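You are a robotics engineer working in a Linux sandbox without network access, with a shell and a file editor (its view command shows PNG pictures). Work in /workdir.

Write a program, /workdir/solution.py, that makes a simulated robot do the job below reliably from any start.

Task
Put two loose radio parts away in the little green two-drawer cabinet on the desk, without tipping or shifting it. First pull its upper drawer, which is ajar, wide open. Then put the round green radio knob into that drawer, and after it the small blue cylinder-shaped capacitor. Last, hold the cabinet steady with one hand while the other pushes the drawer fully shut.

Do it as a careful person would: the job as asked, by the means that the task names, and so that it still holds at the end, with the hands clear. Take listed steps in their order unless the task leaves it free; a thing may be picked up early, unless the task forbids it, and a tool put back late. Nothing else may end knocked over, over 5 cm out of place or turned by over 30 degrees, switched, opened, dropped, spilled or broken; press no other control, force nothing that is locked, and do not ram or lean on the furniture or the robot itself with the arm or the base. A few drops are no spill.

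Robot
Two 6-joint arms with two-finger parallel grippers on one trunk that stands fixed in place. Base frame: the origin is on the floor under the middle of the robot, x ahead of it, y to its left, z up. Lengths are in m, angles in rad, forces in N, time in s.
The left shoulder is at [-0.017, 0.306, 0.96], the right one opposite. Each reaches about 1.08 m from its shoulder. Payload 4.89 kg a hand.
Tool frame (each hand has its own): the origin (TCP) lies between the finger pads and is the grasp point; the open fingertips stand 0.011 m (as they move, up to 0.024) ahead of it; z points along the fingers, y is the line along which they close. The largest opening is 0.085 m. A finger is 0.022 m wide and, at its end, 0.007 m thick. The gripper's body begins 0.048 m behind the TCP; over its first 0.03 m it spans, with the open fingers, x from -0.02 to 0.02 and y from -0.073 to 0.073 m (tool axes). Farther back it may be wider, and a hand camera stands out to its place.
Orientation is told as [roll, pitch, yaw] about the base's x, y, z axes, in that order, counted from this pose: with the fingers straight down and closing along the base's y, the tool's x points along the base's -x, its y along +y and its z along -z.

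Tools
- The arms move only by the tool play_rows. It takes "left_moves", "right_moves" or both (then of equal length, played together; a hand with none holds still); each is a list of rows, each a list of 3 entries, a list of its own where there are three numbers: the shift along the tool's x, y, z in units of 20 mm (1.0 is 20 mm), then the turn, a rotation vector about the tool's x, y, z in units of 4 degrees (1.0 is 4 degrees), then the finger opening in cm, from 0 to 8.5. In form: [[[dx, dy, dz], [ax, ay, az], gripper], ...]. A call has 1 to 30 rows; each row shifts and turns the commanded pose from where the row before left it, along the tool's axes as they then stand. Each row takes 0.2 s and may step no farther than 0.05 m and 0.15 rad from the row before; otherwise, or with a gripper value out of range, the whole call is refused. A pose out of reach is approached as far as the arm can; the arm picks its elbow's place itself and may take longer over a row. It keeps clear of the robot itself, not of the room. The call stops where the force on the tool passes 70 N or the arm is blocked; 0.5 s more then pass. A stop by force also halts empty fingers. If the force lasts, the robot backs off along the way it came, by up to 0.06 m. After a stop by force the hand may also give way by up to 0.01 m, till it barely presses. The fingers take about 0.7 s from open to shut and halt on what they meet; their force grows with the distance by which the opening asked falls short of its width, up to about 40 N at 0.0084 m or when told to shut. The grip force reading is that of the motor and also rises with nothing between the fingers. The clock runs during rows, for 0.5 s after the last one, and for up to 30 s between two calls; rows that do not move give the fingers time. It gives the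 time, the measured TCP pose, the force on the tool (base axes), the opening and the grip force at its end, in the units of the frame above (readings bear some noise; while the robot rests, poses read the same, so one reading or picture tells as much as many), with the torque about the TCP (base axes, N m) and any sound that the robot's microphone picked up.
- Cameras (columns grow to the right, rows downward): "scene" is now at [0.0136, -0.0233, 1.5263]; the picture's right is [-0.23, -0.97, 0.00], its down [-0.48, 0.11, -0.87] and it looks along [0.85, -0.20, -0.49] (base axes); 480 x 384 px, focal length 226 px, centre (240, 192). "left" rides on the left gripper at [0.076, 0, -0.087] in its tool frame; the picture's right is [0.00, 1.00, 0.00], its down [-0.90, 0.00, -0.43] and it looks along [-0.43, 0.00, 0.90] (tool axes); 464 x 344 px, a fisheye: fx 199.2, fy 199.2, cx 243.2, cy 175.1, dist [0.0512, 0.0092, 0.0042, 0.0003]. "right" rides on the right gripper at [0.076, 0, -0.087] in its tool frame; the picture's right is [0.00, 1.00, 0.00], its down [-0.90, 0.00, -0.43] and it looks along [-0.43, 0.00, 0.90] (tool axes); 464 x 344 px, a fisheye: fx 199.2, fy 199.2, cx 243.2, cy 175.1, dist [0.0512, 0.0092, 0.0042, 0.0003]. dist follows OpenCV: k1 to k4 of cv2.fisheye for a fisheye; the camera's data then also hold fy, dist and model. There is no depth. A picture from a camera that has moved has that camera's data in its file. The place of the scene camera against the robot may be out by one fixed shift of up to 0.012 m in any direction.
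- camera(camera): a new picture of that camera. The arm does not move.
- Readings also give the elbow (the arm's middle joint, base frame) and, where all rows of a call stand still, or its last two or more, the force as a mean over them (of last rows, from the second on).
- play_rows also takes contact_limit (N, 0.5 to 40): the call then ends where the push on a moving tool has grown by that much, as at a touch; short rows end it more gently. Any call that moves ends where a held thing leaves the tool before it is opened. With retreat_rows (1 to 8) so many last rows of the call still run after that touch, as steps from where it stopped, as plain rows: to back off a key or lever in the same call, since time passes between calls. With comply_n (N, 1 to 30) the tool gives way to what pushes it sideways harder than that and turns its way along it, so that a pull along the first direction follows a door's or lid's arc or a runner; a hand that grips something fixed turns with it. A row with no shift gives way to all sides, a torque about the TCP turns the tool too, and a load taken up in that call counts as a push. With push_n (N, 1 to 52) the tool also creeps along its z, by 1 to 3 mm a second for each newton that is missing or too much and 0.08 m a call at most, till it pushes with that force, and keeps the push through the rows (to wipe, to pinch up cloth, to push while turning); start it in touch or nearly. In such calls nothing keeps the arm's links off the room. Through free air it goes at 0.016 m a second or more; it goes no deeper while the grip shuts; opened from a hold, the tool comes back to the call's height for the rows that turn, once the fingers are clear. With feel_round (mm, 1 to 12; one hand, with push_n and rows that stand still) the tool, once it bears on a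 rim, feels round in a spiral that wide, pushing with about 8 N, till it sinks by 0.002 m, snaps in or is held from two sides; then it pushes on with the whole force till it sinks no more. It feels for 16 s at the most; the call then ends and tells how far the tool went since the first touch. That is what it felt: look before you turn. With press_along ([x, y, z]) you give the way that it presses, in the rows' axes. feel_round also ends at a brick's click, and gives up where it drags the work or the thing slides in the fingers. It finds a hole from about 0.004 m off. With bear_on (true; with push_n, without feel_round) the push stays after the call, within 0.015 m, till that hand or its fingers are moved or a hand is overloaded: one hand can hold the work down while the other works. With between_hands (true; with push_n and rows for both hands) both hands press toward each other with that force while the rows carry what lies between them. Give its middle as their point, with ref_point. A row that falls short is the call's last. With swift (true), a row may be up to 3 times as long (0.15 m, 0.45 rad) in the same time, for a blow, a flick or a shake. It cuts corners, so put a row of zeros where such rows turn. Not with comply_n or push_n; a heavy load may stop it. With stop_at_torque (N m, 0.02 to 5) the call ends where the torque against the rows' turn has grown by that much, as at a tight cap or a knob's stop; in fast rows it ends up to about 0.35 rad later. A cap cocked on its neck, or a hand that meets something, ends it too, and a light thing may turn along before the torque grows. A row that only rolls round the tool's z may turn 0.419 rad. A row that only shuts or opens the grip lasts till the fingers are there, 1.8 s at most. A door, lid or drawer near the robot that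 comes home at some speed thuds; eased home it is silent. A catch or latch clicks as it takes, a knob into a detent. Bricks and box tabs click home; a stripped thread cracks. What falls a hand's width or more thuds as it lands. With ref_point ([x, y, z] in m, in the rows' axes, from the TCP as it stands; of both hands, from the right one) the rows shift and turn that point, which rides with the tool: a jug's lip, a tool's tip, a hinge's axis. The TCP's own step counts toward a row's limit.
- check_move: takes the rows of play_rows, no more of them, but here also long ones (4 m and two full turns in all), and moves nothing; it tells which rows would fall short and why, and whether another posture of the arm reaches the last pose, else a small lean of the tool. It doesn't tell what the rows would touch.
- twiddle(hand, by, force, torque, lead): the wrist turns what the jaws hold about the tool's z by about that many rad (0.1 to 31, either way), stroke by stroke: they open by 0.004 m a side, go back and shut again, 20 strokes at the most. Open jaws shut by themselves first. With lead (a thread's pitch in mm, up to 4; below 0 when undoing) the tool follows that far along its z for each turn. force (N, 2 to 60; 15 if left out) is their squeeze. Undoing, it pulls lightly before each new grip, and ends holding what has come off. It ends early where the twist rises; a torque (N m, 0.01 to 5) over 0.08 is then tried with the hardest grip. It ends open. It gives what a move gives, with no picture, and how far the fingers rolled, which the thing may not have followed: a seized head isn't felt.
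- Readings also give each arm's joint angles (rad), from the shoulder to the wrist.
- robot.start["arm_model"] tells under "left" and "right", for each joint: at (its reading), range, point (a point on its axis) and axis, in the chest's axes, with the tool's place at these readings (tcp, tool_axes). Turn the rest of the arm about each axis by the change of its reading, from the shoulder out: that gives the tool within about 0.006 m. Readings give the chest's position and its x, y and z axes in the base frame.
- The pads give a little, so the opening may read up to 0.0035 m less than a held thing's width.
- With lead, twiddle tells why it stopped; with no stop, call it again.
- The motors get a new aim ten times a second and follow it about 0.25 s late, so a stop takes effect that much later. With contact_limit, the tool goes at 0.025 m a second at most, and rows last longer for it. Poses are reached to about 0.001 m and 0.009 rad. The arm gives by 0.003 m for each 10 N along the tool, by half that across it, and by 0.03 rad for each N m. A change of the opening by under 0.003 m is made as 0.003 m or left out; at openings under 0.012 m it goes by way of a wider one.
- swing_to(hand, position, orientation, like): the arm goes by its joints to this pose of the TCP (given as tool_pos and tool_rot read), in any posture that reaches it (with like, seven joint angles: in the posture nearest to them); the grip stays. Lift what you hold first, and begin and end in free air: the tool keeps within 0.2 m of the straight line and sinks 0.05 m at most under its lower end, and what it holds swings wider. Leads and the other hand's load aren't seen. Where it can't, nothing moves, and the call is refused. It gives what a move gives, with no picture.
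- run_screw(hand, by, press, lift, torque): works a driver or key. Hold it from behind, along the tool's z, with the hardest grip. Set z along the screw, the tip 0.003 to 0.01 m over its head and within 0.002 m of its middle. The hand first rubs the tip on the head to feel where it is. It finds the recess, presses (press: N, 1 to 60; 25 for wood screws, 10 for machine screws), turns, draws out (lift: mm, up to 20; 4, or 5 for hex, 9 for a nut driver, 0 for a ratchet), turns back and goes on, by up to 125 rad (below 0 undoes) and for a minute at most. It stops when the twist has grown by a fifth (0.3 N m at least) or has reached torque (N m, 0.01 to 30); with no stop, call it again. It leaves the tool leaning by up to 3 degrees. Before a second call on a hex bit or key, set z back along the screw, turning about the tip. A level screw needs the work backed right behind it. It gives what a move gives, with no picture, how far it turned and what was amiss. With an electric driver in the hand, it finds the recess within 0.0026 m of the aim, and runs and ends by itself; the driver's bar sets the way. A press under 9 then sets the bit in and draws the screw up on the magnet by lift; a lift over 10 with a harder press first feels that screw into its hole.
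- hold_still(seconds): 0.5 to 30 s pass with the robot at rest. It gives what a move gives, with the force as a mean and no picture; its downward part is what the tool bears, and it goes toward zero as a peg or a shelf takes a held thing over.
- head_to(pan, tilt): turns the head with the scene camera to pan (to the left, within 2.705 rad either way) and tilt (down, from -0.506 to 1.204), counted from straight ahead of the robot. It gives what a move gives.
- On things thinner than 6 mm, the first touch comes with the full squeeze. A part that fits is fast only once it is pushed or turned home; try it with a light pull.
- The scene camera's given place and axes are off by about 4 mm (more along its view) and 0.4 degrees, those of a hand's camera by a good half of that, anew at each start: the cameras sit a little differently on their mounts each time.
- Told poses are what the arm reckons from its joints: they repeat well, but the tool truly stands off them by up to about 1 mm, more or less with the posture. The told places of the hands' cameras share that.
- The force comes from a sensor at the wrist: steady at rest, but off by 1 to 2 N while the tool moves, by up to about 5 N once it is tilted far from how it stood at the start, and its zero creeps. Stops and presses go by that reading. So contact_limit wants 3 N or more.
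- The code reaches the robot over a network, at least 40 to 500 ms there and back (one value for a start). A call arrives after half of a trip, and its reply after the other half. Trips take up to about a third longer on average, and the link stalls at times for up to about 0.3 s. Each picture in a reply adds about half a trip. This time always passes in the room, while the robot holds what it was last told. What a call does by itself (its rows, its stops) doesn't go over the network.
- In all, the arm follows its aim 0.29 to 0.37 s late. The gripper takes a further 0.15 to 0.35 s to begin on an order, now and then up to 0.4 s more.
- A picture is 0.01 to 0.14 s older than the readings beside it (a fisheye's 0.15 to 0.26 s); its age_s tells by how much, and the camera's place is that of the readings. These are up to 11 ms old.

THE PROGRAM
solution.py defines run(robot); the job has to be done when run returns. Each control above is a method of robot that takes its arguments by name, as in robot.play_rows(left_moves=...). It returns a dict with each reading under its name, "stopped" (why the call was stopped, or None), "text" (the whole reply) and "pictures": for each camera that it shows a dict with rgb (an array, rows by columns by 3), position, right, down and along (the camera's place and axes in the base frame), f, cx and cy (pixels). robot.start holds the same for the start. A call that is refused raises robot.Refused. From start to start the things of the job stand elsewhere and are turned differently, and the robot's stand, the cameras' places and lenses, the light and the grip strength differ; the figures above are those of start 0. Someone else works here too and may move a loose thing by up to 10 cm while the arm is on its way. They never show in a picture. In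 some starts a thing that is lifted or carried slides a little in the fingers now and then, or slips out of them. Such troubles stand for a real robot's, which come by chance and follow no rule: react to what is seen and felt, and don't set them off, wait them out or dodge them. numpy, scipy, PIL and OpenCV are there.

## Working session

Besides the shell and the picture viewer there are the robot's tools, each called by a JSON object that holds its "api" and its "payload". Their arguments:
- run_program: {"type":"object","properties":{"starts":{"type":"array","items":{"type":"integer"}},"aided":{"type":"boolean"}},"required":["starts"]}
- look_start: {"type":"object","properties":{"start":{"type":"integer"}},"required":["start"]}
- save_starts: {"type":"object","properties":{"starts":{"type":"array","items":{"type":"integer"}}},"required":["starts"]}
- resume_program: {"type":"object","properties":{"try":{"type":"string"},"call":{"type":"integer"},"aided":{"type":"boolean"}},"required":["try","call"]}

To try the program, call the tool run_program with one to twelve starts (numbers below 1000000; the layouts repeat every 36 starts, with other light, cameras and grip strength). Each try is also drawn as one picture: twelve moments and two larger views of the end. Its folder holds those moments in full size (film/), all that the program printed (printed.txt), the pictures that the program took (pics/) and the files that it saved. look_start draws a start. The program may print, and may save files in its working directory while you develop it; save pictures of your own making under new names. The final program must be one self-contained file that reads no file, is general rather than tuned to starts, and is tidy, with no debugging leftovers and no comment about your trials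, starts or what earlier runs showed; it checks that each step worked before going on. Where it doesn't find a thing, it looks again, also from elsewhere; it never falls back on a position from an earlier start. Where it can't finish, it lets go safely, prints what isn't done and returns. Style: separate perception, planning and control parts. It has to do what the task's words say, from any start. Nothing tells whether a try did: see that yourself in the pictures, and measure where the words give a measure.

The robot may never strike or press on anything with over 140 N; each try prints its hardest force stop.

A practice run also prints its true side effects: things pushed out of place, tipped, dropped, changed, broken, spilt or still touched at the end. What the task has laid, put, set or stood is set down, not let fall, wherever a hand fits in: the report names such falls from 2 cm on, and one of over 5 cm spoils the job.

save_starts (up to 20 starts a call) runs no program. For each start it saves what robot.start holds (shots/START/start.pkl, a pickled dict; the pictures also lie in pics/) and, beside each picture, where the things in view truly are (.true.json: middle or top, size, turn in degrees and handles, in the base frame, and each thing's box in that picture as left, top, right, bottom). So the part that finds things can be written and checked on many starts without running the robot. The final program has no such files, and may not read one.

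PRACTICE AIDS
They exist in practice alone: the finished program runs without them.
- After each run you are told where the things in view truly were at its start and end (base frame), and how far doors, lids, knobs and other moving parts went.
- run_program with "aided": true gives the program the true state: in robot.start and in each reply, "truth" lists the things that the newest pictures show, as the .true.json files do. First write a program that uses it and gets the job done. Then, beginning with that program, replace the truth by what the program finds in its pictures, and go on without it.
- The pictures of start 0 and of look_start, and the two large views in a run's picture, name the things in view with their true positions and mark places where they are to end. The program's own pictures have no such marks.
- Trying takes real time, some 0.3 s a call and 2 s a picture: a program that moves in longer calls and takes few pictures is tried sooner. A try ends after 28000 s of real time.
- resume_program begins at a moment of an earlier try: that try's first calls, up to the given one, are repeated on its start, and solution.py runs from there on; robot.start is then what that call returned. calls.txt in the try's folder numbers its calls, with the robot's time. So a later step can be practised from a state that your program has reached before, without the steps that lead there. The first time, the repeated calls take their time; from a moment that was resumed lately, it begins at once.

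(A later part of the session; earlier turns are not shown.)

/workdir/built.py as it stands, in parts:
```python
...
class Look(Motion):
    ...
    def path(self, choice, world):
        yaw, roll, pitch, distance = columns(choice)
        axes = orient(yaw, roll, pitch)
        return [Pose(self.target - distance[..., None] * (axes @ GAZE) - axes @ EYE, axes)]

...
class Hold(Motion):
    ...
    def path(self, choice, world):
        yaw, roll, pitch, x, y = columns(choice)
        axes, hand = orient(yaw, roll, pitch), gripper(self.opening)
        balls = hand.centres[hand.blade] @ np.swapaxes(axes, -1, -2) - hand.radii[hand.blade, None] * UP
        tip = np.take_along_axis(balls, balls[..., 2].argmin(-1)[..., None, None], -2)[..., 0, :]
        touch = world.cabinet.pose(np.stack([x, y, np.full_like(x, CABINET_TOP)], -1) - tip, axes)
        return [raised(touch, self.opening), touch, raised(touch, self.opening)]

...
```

```bash
cd /workdir && export OMP_NUM_THREADS=1 OPENBLAS_NUM_THREADS=1; cat > /tmp/g.py <<'E'
import sys; sys.path.insert(0,'/workdir')
from t_links import *
from scipy.optimize import differential_evolution as de
for d in D:
    k=np.argsort(np.minimum(np.linalg.norm(d['f'],axis=1),np.linalg.norm(d['g']-[-.03,.134,0],axis=1)))[:1500]; d['f'],d['g']=np.float32(d['f'][k]),np.float32(d['g'][k])
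F=np.array([d['f'] for d in D]);G=np.array([d['g'] for d in D]); hit=np.array([d['hit'] for d in D]); mv=np.array([d['mv'] for d in D])
def rb(p,c,h,r):
    q=np.abs(p-np.float32(c))-np.float32(h); return (np.sqrt((np.maximum(q,0)**2).sum(-1))+np.minimum(q.max(-1),0)).min(-1)-r
def cy(p,ax,c,h,R):
    q=p-np.float32(c); o=[i for i in range(3) if i!=ax]; a=np.hypot(q[...,o[0]],q[...,o[1]])-R; b=np.abs(q[...,ax])-h
    return (np.hypot(np.maximum(a,0),np.maximum(b,0))+np.minimum(np.maximum(a,b),0)).min(-1)
kind=sys.argv[1]
def m(x):
    if kind=='rb': return np.array([rb(F,(x[0],x[1],0),x[2:5],x[5]),rb(G,(x[6],x[7],0),x[8:11],x[11])])
    return np.array([cy(F,int(kind[0]),(x[0],x[1],0),x[2],x[5]),cy(G,int(kind[1]),(x[6],x[7],0),x[8],x[11])])
def c(x):
    v=m(x).min(0); r=np.where(hit,v-.001,np.where(mv<.003,np.minimum(v,0),np.maximum(v,0))); return np.minimum(np.abs(r),.008).sum()
B=[(-.03,.03),(-.03,.04),(0,.07),(0,.07),(0,.06),(0,.07),(-.04,.03),(.1,.15),(0,.08),(0,.05),(0,.05),(0,.065)]
r=de(c,B,popsize=6,maxiter=120,seed=0,polish=False,tol=.001)
v=m(r.x); print(kind,r.fun,r.x.round(4)); print('hit',(v.min(0)[hit]*1e3).round(0),v.argmin(0)[hit]); print('free',np.sort(v.min(0)[~hit]*1e3).round(0)[:8])
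E
(timeout 200 python /tmp/g.py rb; timeout 100 python /tmp/g.py 00 ) > /tmp/p1.txt 2>&1 & (timeout 100 python /tmp/g.py 10; timeout 100 python /tmp/g.py 11;timeout 100 python /tmp/g.py 01) > /tmp/p2.txt 2>&1; wait; cat /tmp/p1.txt /tmp/p2.txt
```

```text
rb 0.08593864957794412 [0.0169 0.0273 0.0002 0.032  0.0146 0.042  0.0202 0.111  0.0619 0.03   0.0319 0.0036]
hit [35.  0.  1.  4.  4. 21.  2.  1.  1. -0. -2. -1. 20. 22. 20.  3.  1.  6. -5.  5.  1.  1.  1.  1.  1. -1.  1.  4.  3.] [0 0 0 0 0 1 0 0 0 0 0 0 1 0 0 0 0 0 0 0 0 0 0 0 1 1 0 1 1]
free [-24. -21.  -1.  -0.  -0.   0.   0.   1.]
00 0.0684928886928831 [ 0.0279  0.022   0.      0.0079  0.0392  0.0695 -0.0381  0.1495  0.0381  0.036   0.0178  0.0119]
hit [71.  1.  1.  0.  0.  5.  3.  2.  0.  0.  0.  0.  1. 54. 34.  6. -0.  5.  0.  0.  1.  0.  0. -0. -4.  1.  0.  0.  6.] [0 0 0 0 0 1 0 0 0 0 0 0 1 0 0 0 0 0 0 0 1 0 0 0 1 1 0 1 1]
free [-1.  0.  0.  1.  4. 11. 15. 15.]
10 0.09326412578618981 [0.0143 0.0109 0.0529 0.0444 0.032  0.055  0.003  0.1207 0.0506 0.0485 0.0149 0.0352]
hit [27.  0.  1.  5.  5. 18.  1.  0.  2.  1. -1. -0. 17. 15. 16.  1.  2.  8. -4.  7.  2.  0.  2.  2.  1. -1.  1.  1.  3.] [0 0 0 0 0 1 0 0 0 0 0 0 1 0 0 0 0 0 0 0 1 0 0 0 1 1 0 1 1]
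free [-22. -10.  -2.  -2.  -1.  -0.  -0.  -0.]
11 0.0481171506334591 [ 0.0134 -0.0153  0.0269  0.0551  0.0274  0.0554 -0.0382  0.12    0.      0.0276  0.0415  0.0649]
hit [26.  0.  1. 11.  0.  1.  1.  1.  2.  1.  0.  2.  0. 14. 15.  1.  1.  1.  0.  0.  0.  0.  2.  2.  0.  0.  2. -0.  0.] [0 0 0 0 1 1 0 0 0 0 1 1 1 0 0 0 1 1 1 1 1 0 0 0 1 1 0 1 1]
free [-1. -0. -0.  0.  0.  0.  0.  0.]
01 0.03930193407173074 [ 0.0239  0.0094  0.      0.0136  0.0569  0.0686 -0.0129  0.1242  0.      0.0258  0.0163  0.0645]
hit [67.  1.  1.  1.  1.  1.  1.  1.  0.  0.  1.  1.  0. 50. 28.  1. -0.  1.  0.  0.  0.  0.  0.  0.  0.  1.  0.  0.  0.] [0 0 0 0 0 1 1 1 0 0 1 0 1 0 0 0 0 0 0 1 1 0 0 0 1 1 0 1 1]
free [-0. -0.  0.  0.  0.  0.  0.  1.]
```

```bash
cd /workdir; ls; wc -l src/*; cat src/dev_log.py; cat build.py; cat ed.py; cat lg.sh
```

```text
build.py
built.py
dev.py
ed.py
exp_base.py
geo.py
kin0.py
lay.py
lg.sh
mont.py
pics
probe_tail2.py
runs
shots
solution.py
src
start0
t_close.py
t_col.py
t_far.py
t_free.py
t_links.py
t_map.py
t_near.py
t_ov.py
t_over.py
t_pics.py
t_plan.py
t_show.py
t_spot.py
t_start.py
t_tint.py
tab.py
v
  340 src/1_base.py
  432 src/2_perception.py
  426 src/3_planning.py
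  174 src/4_control.py
  363 src/5_job.py
   60 src/dev_log.py
 1795 total


# ---------------- development logging (not part of the final program) ----------------
import pickle as _pk, time as _tm, traceback as _tb
np.set_printoptions(precision=4, suppress=True, linewidth=220)
_L = open("log.txt", "w"); _T = {}; _SHOTS = []; _J = {}; _t0 = _tm.time()
def _log(*a):
    r = _J["body"].reading if "body" in _J else {}
    print("%6.1f" % r.get("time_s", 0), *a, file=_L, flush=True)
def _truecab():
    t, d = _T.get("card file"), _T.get("upper card file drawer")
    if not t or not d: return None
    h, c = np.array(d["handles"][0]), np.array(t["centre"])
    return Cabinet(c[0], c[1], np.angle(np.exp(1j * np.arctan2(*(h - c)[1::-1])) + np.exp(1j * np.radians(t["yaw"] - 90))), d["now"])
def _cerr(c):
    t = _truecab()
    if t is None: return c.state
    return "err", np.r_[t.to_local(c.origin)[:2] * 1e3, np.degrees((c.yaw - t.yaw + np.pi) % (2 * np.pi) - np.pi), (c.slide - t.slide) * 1e3].round(1), "true", t.state
def _perr(p):
    t = _T.get("radio knob" if p.kind is KNOB else "capacitor")
    return (p.kind.name, p.centre, "up" if p.upright else p.axis) + (("err", ((p.centre - t["centre"]) * 1e3).round(1), "tilt", t.get("tilt")) if t else ())
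class _Robot:
    def __init__(s, r): s.r, s.start, s.Refused = r, r.start, r.Refused; s.upd(r.start)
    def upd(s, x):
        for t in x.get("truth", []): _T[t["name"]] = t
    def camera(s, camera):
        x = s.r.camera(camera=camera); s.upd(x); b = _J["body"]; w = _J.get("world")
        _SHOTS.append(dict(cam=camera, pic=x["pictures"][camera], truth=dict(_T), reading={k: v for k, v in b.reading.items() if k not in ("pictures", "truth")},
                           mount=b.mounts[camera].copy(), cab=w and w.cabinet.state, desk=w and (*w.desk.origin[:2], w.desk.yaw), who=[f.name for f in _tb.extract_stack()[-6:-2]]))
        _log("  picture", len(_SHOTS) - 1, camera); return x
    def head_to(s, **k): return s.r.head_to(**k)
    def play_rows(s, **k):
        x = s.r.play_rows(**k); s.upd(x); h = "left" if "left_moves" in k else "right"
        _log("     rows", h, len(k[h + "_moves"]), {a: b for a, b in k.items() if "moves" not in a and a != "press_along"}, x[h + "_tool_pos"], "F", x.get(h + "_mean force", x[h + "_force"]),
             "oF", x[OTHER[h] + "_force"], "w", x[h + "_width"], (x["stopped"] or "")[:110], x.get("heard") or "")
        return x
def _wrap(owner, name, show):
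    f = getattr(owner, name) if owner else globals()[name]
    def g(*a, **k):
        out = f(*a, **k); show(out, *a, **k); return out
    setattr(owner, name, g) if owner else globals().__setitem__(name, g)
def _enter(owner, name):
    f = getattr(owner, name)
    def g(*a, **k):
        _log(">>", name, *[x.name for x in a[1:] if isinstance(x, Kind)], "(real %.0f)" % (_tm.time() - _t0))
        try: return f(*a, **k)
        except Trouble as e: _log("!!", name, e); raise
    setattr(owner, name, g)
for _n in "sight search_on hold_cabinet measure_cabinet confirm_cabinet find inspect ready_pair pull_drawer push_drawer pick_up set_down set_aside withdraw".split(): _enter(Job, _n)
_wrap(Body, "__init__", lambda o, s, *a: _J.update(body=s))
_wrap(World, "__init__", lambda o, s, *a: (_J.update(world=s), _log("desk", s.desk.origin, s.desk.yaw)))
_wrap(None, "fit_cabinet", lambda o, v, *a: _log("   fit_cab", len(v), "%.2f" % o[2], *_cerr(o[0]), *([(o[1] * 1e3).round(1)] if len(v) > 2 else [])))
_wrap(None, "fit_part", lambda o, v, *a: _log("   fit_part", len(v), "%.2f" % o[1], *_perr(o[0])))
_wrap(World, "put", lambda o, s, p, t=1: _log("   put %.2f" % t, *_perr(p)))
_wrap(Planner, "plan", lambda p, *a: _log("   plan", p.hand, type(p.motion).__name__, "c%.1f m%.2f" % (p.cost, p.margin), p.choice.round(3)))
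_run = run
def run(robot):
    try: _run(_Robot(robot))
    except Exception: _log(_tb.format_exc()); print(_tb.format_exc()[-600:])
    finally: _pk.dump(_SHOTS, open("shots.pkl", "wb")); print("pictures", len(_SHOTS), "real %.0f s" % (_tm.time() - _t0))
import sys,dev
s=dev.source()
if 'final' not in sys.argv: s+=open('/workdir/src/dev_log.py').read()
open('/workdir/solution.py','w').write(s); compile(s,'solution.py','exec'); print(len(s.splitlines()),'lines')
def sub(f,a,b):
    import glob
    f=glob.glob(f'/workdir/src/{f}*.py')[0]
    s=open(f).read(); assert s.count(a)==1,(f,a,s.count(a)); open(f,'w').write(s.replace(a,b))
def between(f,a,b,new):
    import glob
    f=glob.glob(f'/workdir/src/{f}*.py')[0]
    s=open(f).read(); assert s.count(a)==1,(f,a,s.count(a)); i=s.index(a); j=s.index(b,i+len(a)) if b else len(s); open(f,'w').write(s[:i]+new+s[j:])
#!/bin/bash
# compact log
grep -v "rows .* {} " runs/$1/log.txt | sed -e 's/true \[[^]]*\]//' -e 's/; the commanded pose now//' -e 's/the force on the tool changed by as much as was asked/TOUCH/' -e "s/{'contact_limit': /cl/" -e 's/ oF \[[^]]*\]//' | cut -c1-170
```

```bash
cd /workdir; cat src/1_base.py
```

```text
"""Put the radio knob and the capacitor away in the upper drawer of the little green cabinet.

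Parts: measures, geometry, perception, planning, control, and the job that ties them together.
Lengths are in m, angles in rad, forces in N.
"""
from collections import namedtuple
from copy import copy
from functools import lru_cache
from itertools import combinations, product

import cv2
import numpy as np
from scipy.optimize import least_squares
from scipy.spatial.transform import Rotation

# ======================================================================================
# Measures
# ======================================================================================

HANDS = ("right", "left")
OTHER = {"right": "left", "left": "right"}
UP = np.array([0.0, 0.0, 1.0])
FULLY_OPEN = 0.085
EYE = np.array([0.076, 0.0, -0.087])       # a hand's camera, in the tool's frame
GAZE = np.array([-0.24, 0.0, 0.97])        # the middle of what it sees past the fingers
DESK_HEIGHT = 0.735

# The desk's frame is found in the pictures: x runs from the front edge to the wall, y to the
# left from the cupboard's inner end, z up from the top. Boxes are (low corner, high corner).
WORK_AREA = np.array([[0.022, -0.62], [0.52, 0.34]])     # the part of the top that is within the arms' reach
KEEP_OUT = np.array([
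    [[0.520, -1.50, -0.70], [1.000, 1.500, 2.000]],    # wall with its fittings
    [[0.335, 0.072, 0.345], [0.600, 0.900, 2.000]],    # shelves
    [[0.275, -0.42, 0.000], [0.335, -0.355, 0.415]],   # monitor, which stands askew, in three pieces
    [[0.250, -0.53, 0.000], [0.320, -0.420, 0.415]],
    [[0.165, -0.90, 0.000], [0.350, -0.530, 0.415]],
    [[0.410, -0.50, 0.000], [0.600, -0.045, 0.050]],   # oddments along the wall
    [[0.408, 0.112, 0.000], [0.600, 0.174, 0.152]],    # carton
    [[0.325, 0.250, 0.000], [0.600, 0.900, 0.040]],    # adding machine and trays
    [[0.420, 0.250, 0.000], [0.600, 0.900, 0.080]],
    [[0.000, 0.225, 0.000], [0.290, 0.900, 0.022]],    # piles of paper
    [[-0.45, -0.50, -0.70], [-0.200, 0.000, 0.150]],   # back of the chair
])

# The cabinet's frame: x is the way its drawers come out, z up from the desk, origin under its middle.
HALF_LENGTH, HALF_WIDTH, CABINET_TOP = 0.080, 0.060, 0.200
FRONT_INNER, FRONT_OUTER, FRONT_HALF, FRONT_FOOT, FRONT_TOP = 0.082, 0.085, 0.0585, 0.103, 0.195
TRAY_HALF, TRAY_FLOOR, TRAY_RIM = 0.050, 0.111, 0.177
TRAVEL, AJAR = 0.116, 0.025

# A kind of part: its outline as stacked cylinders (radius, foot, top), the width at which it is gripped,
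# how far over its foot the fingertips take it when it stands, and how much of its colour a view shows.
Kind = namedtuple("Kind", "name cylinders grip_width tip_height shown_area")
KNOB = Kind("knob", ((0.014, 0.0, 0.005), (0.0095, 0.005, 0.017)), 0.019, 0.0065, 4.5e-4)
CAPACITOR = Kind("capacitor", ((0.009, 0.0, 0.028),), 0.018, 0.010, 2.5e-4)
KINDS = (KNOB, CAPACITOR)


class Trouble(Exception):
    """A step did not work out."""


# ======================================================================================
# Geometry
# ======================================================================================

def unit(v):
    return v / np.linalg.norm(v, axis=-1, keepdims=True)


def dot(a, b):
    return (a * b).sum(-1)


def level(angle):
    """The horizontal unit vector of a heading."""
    return np.stack([np.cos(angle), np.sin(angle), np.zeros_like(angle)], -1)


def grid(low, high, counts):
    """Evenly spread points that fill a box."""
    return np.array(list(product(*map(np.linspace, low, high, counts))))


def box_edges(box):
    corners = np.array(list(product(*box.T)))
    return [(a, b) for a, b in combinations(corners, 2) if np.count_nonzero(a != b) == 1]


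def box_distance(points, boxes):
    """Signed distance from each point to the nearest box."""
    x, y, z = np.moveaxis(points, -1, 0).astype(np.float32, order="C")
    nearest = np.full(x.shape, np.inf, np.float32)
    for low, high in np.float32(boxes):
        a, b, c = (np.maximum(lo - v, v - hi) for v, lo, hi in zip((x, y, z), low, high))
        outside = np.sqrt(np.maximum(a, 0) ** 2 + np.maximum(b, 0) ** 2 + np.maximum(c, 0) ** 2)
        np.minimum(nearest, outside + np.minimum(np.maximum(np.maximum(a, b), c), 0), out=nearest)
    return nearest


def ball_gap(balls, others):
    """The least gap between two sets of balls (centres, radii); the first may be many sets."""
    a, b = np.float32(balls[0]), np.float32(others[0])
    squares = dot(a, a)[..., None] + dot(b, b)[..., None, :] - 2 * a @ np.swapaxes(b, -1, -2)
    return ((np.sqrt(np.abs(squares)) - np.float32(others[1])).min(-1) - balls[1]).min(-1)


def join_balls(sets):
    return np.concatenate([centres for centres, _ in sets], -2), np.concatenate([radii for _, radii in sets])


def cast(origin, rays, boxes):
    """How far each ray goes until it meets a box (inf for none), and a number for the face it meets."""
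    steps = (boxes - origin) / np.where(np.abs(rays) < 1e-9, 1e-9, rays)[:, None, None]
    enter, leave = steps.min(2), steps.max(2).min(2)
    reach = np.where((enter.max(2) < leave) & (leave > 0), enter.max(2), np.inf)
    first, each = reach.argmin(1), np.arange(len(rays))
    distance = reach[each, first]
    return distance, np.where(np.isinf(distance), -1, 3 * first + enter[each, first].argmax(1))


def search(cost, low, high, rng, count=1500, rounds=9):
    """Minimise a cost that rates many trials at once: sample widely, then ever nearer the best."""
    low, high = np.asarray(low, float), np.asarray(high, float)
    trials = rng.uniform(low, high, (count, len(low)))
    costs = cost(trials)
    for spread in np.geomspace(0.1, 0.004, rounds):
        best = np.argsort(costs)[:max(10, int(count * spread / 4))]
        parents, one, another = trials[rng.choice(best, (3, count // 4))]
        size, blind = rng.uniform(0.1, 1.2, (len(parents), 1)), rng.random((len(parents), 1)) < 0.5
        step = np.where(blind, rng.normal(size=parents.shape) * spread * (high - low), one - another)
        children = np.clip(parents + size * step, low, high)
        trials, costs = np.r_[trials[best], children], np.r_[costs[best], cost(children)]
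    return trials[costs.argmin()], costs.min()


class Frame:
    """A frame on the desk's top, turned about the vertical."""

    def __init__(self, x, y, yaw):
        self.origin, self.yaw = np.array([x, y, DESK_HEIGHT]), yaw
        self.axes = np.stack([level(yaw), level(yaw + np.pi / 2), UP], -1)

    def to_base(self, points):
        return self.origin + np.asarray(points) @ self.axes.T

    def to_local(self, points):
        return (points - self.origin) @ self.axes

    def pose(self, point, axes):
        """A tool's pose given in this frame, in the base frame."""
        return Pose(self.to_base(point), self.axes @ axes)


class Cabinet(Frame):
    """The cabinet's place and how far its upper drawer is out."""

    def __init__(self, x, y, yaw, slide):
        super().__init__(x, y, yaw)
        self.slide, self.outward = slide, self.axes[:, 0]
        self.state = np.array([x, y, yaw, slide])
        end = FRONT_INNER + slide
        self.body = np.array([
            [[-HALF_LENGTH, -HALF_WIDTH, 0], [HALF_LENGTH, HALF_WIDTH, CABINET_TOP]],
            [[HALF_LENGTH, -FRONT_HALF, 0.004], [FRONT_OUTER, FRONT_HALF, 0.097]]])
        self.front = np.array([[[end, -FRONT_HALF, FRONT_FOOT], [FRONT_OUTER + slide, FRONT_HALF, FRONT_TOP]]])
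        self.walls = np.array([
            [[0.07, TRAY_HALF, TRAY_FLOOR], [end, TRAY_HALF + 0.002, TRAY_RIM]],
            [[0.07, -TRAY_HALF - 0.002, TRAY_FLOOR], [end, -TRAY_HALF, TRAY_RIM]],
            [[end - 0.003, -TRAY_HALF, TRAY_FLOOR], [end, TRAY_HALF, TRAY_RIM]]])
        self.floor = np.array([[[0.07, -TRAY_HALF - 0.002, 0.107], [end, TRAY_HALF + 0.002, TRAY_FLOOR]]])
        self.handles = np.array([[[FRONT_OUTER + out, -0.007, z - 0.007], [0.104 + out, 0.007, z + 0.007]]
                                 for out, z in ((0, 0.049), (slide, 0.148))])
        self.sheets = np.r_[self.body, self.front, self.walls, self.floor]
        self.boxes = np.r_[self.sheets, self.handles]
        self.middle = self.to_base([slide / 2, 0, CABINET_TOP])
        self.landmarks = self.to_base(grid([-0.03, -HALF_WIDTH, CABINET_TOP], [end, HALF_WIDTH, CABINET_TOP], (3, 2, 1)))

    def slid(self, slide):
        return Cabinet(*self.state[:3], slide)

    def offset_from(self, other):
        """The most that a corner of the body or the drawer's front differs between two findings."""
        def corners(c):
            return c.to_base(grid([-HALF_LENGTH, -HALF_WIDTH, 0], [FRONT_OUTER + c.slide, HALF_WIDTH, 0], (2, 2, 1)))
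        return np.linalg.norm(corners(self) - corners(other), axis=1).max()

    def holds(self, point):
        x, y, z = self.to_local(point)
        return self.slide - 0.06 < x < FRONT_INNER + self.slide and abs(y) < TRAY_HALF and TRAY_FLOOR < z < TRAY_RIM


class Part(namedtuple("Part", "kind centre axis")):
    """A loose part: the middle of its outline and the direction from its foot to its top."""

    @property
    def radius(self):
        return self.kind.cylinders[0][0]

    @property
    def height(self):
        return self.kind.cylinders[-1][2]

    @property
    def bulk(self):
        """Radius of a ball that stands in for it."""
        return max(self.radius, self.height / 2) + 0.001

    @property
    def upright(self):
        return abs(self.axis[2]) > 0.7

    def depth(self, rise):
        """How far it reaches under its middle when its axis has this upward share."""
        return np.abs(rise) * self.height / 2 + self.radius * np.sqrt(np.clip(1 - rise ** 2, 0, 1))

    @property
    def foot(self):
        return self.centre[2] - self.depth(self.axis[2])


class Pose(namedtuple("Pose", "point axes")):
    """The tool's point and its axes (as columns); either may hold many."""

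    def moved(self, shift):
        return Pose(self.point + shift, self.axes)

    def turn(self, direction):
        """A direction given in the tool's frame, in the base frame."""
        return self.axes @ direction

    def carry(self, points):
        """Points given in the tool's frame, in the base frame."""
        return self.point[..., None, :] + points @ np.swapaxes(self.axes, -1, -2)


def orient(yaw, roll, pitch):
    """Tool axes from fingers-down: pitch leans it about the closing line, roll tips that line."""
    return Rotation.from_euler("ZXY", np.stack([yaw, roll, pitch], -1)).as_matrix() * [-1, 1, -1]


def fingertip(opening):
    """How far ahead of the tool's point the fingertips are; they swing forward as they close."""
    return np.sqrt(0.0575 ** 2 - (opening / 2 - 0.0057) ** 2) - 0.033


Gripper = namedtuple("Gripper", "centres radii side corner blade rough_centres rough_radii")


@lru_cache
def gripper(opening):
    """The hand as balls in the tool's frame. Marked: each ball's finger, tip corners, the fingers' ends."""
    half, tip = opening / 2, fingertip(opening)
    crank = 0.68 - 0.8 * opening / FULLY_OPEN
    inner, outer = (half + 0.0075, tip - 0.0445), (half + 0.0255, tip - 0.051)
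    elbow = (0.0306 + 0.0317 * np.cos(crank), -0.083 + 0.0317 * np.sin(crank))
    bars = [((half + 0.0007, tip - 0.0007), (half + 0.0063, tip - 0.0007), 2, (-0.0103, 0.0103), 0.001),
            ((half + 0.0036, tip - 0.0036), (half + 0.0036, tip - 0.034), 6, (-0.0074, 0.0, 0.0074), 0.0037),
            ((half + 0.0080, tip - 0.0120), (half + 0.0090, tip - 0.036), 5, (0.0,), 0.0052),
            (inner, outer, 3, (-0.0075, 0.0075), 0.0065),
            (outer, elbow, 7, (-0.0075, 0.0075), 0.0065),
            (inner, (0.0132, -0.077), 5, (-0.013, 0.013), 0.007),
            (elbow, (0.0306, -0.083), 3, (0.0,), 0.011)]
    balls = [(x, side * y, z, radius, side, bar)
             for side in (-1, 1) for bar, (start, end, count, across, radius) in enumerate(bars)
             for y, z in np.linspace(start, end, count) for x in across]
    housing = [(0, 0, -0.135, 0.053), (0, 0, -0.160, 0.050), (0.060, 0, -0.103, 0.021), (0.082, 0, -0.100, 0.020)]
    face = [(*ring * level(angle)[:2], z, radius) for count, ring, z, radius in ((24, 0.05, -0.0855, 0.003), (12, 0.032, -0.103, 0.021))
            for angle in np.linspace(0, 2 * np.pi, count, endpoint=False)]
    balls = np.array(balls + [(*ball, 0, len(bars)) for ball in housing + face])
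    rough = np.array(housing + [(0, 0, -0.105, 0.055)] + [(0, side * y, z, 0.02) for side in (-1, 1)
                                                          for y, z in ((half, tip - 0.012), inner, outer, elbow)])
    return Gripper(balls[:, :3], balls[:, 3], balls[:, 4], balls[:, 5] == 0, balls[:, 5] <= 2, rough[:, :3], rough[:, 3])


class Arm:
    """Kinematics of one arm, elbow up and wrist outward, with its lengths taken from the robot's model."""

    RANGE = np.array([[-1.3, -1.0, 0.0, 0.3, 0.3, -3.0], [1.7, 1.9, 2.7, 3.7, 2.85, 3.0]])

    def __init__(self, model, chest):
        points, axes = np.array(model["point"]), np.array(model["axis"])

        def apart(i, j, axis):
            return np.linalg.norm(np.cross(points[j] - points[i], axis))

        self.side, self.base = np.sign(axes[0, 2]), points[0] + chest
        self.upper, self.fore, self.neck = apart(1, 3, axes[1]), apart(3, 4, axes[1]), apart(5, 6, axes[6])
        self.offset = abs((points[5] - points[0]) @ axes[1])
        self.tool = abs((model["tcp"] - points[5]) @ axes[6])

    def forward(self, joints):
        """The tool's pose, and the links as balls (centres, radii)."""
        pan, lift, bend, nod, turn, spin = np.moveaxis(joints, -1, 0)[..., None]
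        out = level(self.side * pan[..., 0])
        inward = self.side * np.cross(UP, out)

        def leaning(angle):
            return np.sin(angle) * out + np.cos(angle) * UP

        elbow = self.base + self.upper * leaning(lift)
        wrist = elbow + self.fore * leaning(lift + bend)
        neck = leaning(lift + bend - nod + np.pi / 2)
        knuckle = wrist + self.offset * inward
        head = knuckle + self.neck * neck
        z = np.cos(turn) * inward - np.sin(turn) * leaning(lift + bend - nod)
        x = -np.cos(spin) * neck - self.side * np.sin(spin) * np.cross(z, neck)
        links = [((self.base + elbow) / 2 + 0.138 * inward, elbow + 0.138 * inward, 5, 0.06), (elbow, elbow + 0.07 * inward, 2, 0.06),
                 (elbow, wrist, 14, 0.04), (wrist - 0.015 * inward, knuckle, 7, 0.041),
                 (knuckle - 0.01 * neck, head + 0.01 * neck, 5, 0.041), (head - 0.02 * z, head + 0.09 * z, 5, 0.042)]
        centres = np.stack([a + (b - a) * t for a, b, count, _ in links for t in np.linspace(0, 1, count)], -2)
        radii = np.concatenate([np.full(count, radius) for _, _, count, radius in links])
        return Pose(head + self.tool * z, np.stack([x, np.cross(z, x), z], -1)), (centres, radii)

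    def inverse(self, pose):
        """The joints for a pose, and the reach that is left over (below 0: out of reach)."""
        x, z = pose.axes[..., 0], pose.axes[..., 2]
        head = pose.point - self.tool * z - self.base
        swing = np.arcsin(np.clip(self.offset / np.hypot(head[..., 0], head[..., 1]), -1, 1))
        heading = np.arctan2(head[..., 1], head[..., 0]) - self.side * swing
        out = level(heading)
        droop = np.arctan2(-dot(z, out), -z[..., 2])
        neck = np.cos(droop)[..., None] * out - np.sin(droop)[..., None] * UP
        ahead, above = dot(head - self.neck * neck, out), (head - self.neck * neck)[..., 2]
        span = np.hypot(ahead, above)
        bend = np.arccos(np.clip((span ** 2 - self.upper ** 2 - self.fore ** 2) / (2 * self.upper * self.fore), -1, 1))
        lift = np.arctan2(ahead, above) - np.arctan2(self.fore * np.sin(bend), self.upper + self.fore * np.cos(bend))
        turn = np.arccos(np.clip(dot(z, self.side * np.cross(UP, out)), -1, 1))
        spin = np.arctan2(-self.side * dot(x, np.cross(z, neck)), -dot(x, neck))
        joints = np.stack([self.side * heading, lift, bend, lift + bend - droop, turn, spin], -1)
        return joints, self.upper + self.fore - span

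    def balls(self, joints, opening, rough=False):
        """Links and hand together as (centres, radii)."""
        pose, links = self.forward(joints)
        hand = gripper(opening)
        centres, radii = (hand.rough_centres, hand.rough_radii) if rough else (hand.centres, hand.radii)
        return join_balls([links, (pose.carry(centres), radii)])
```

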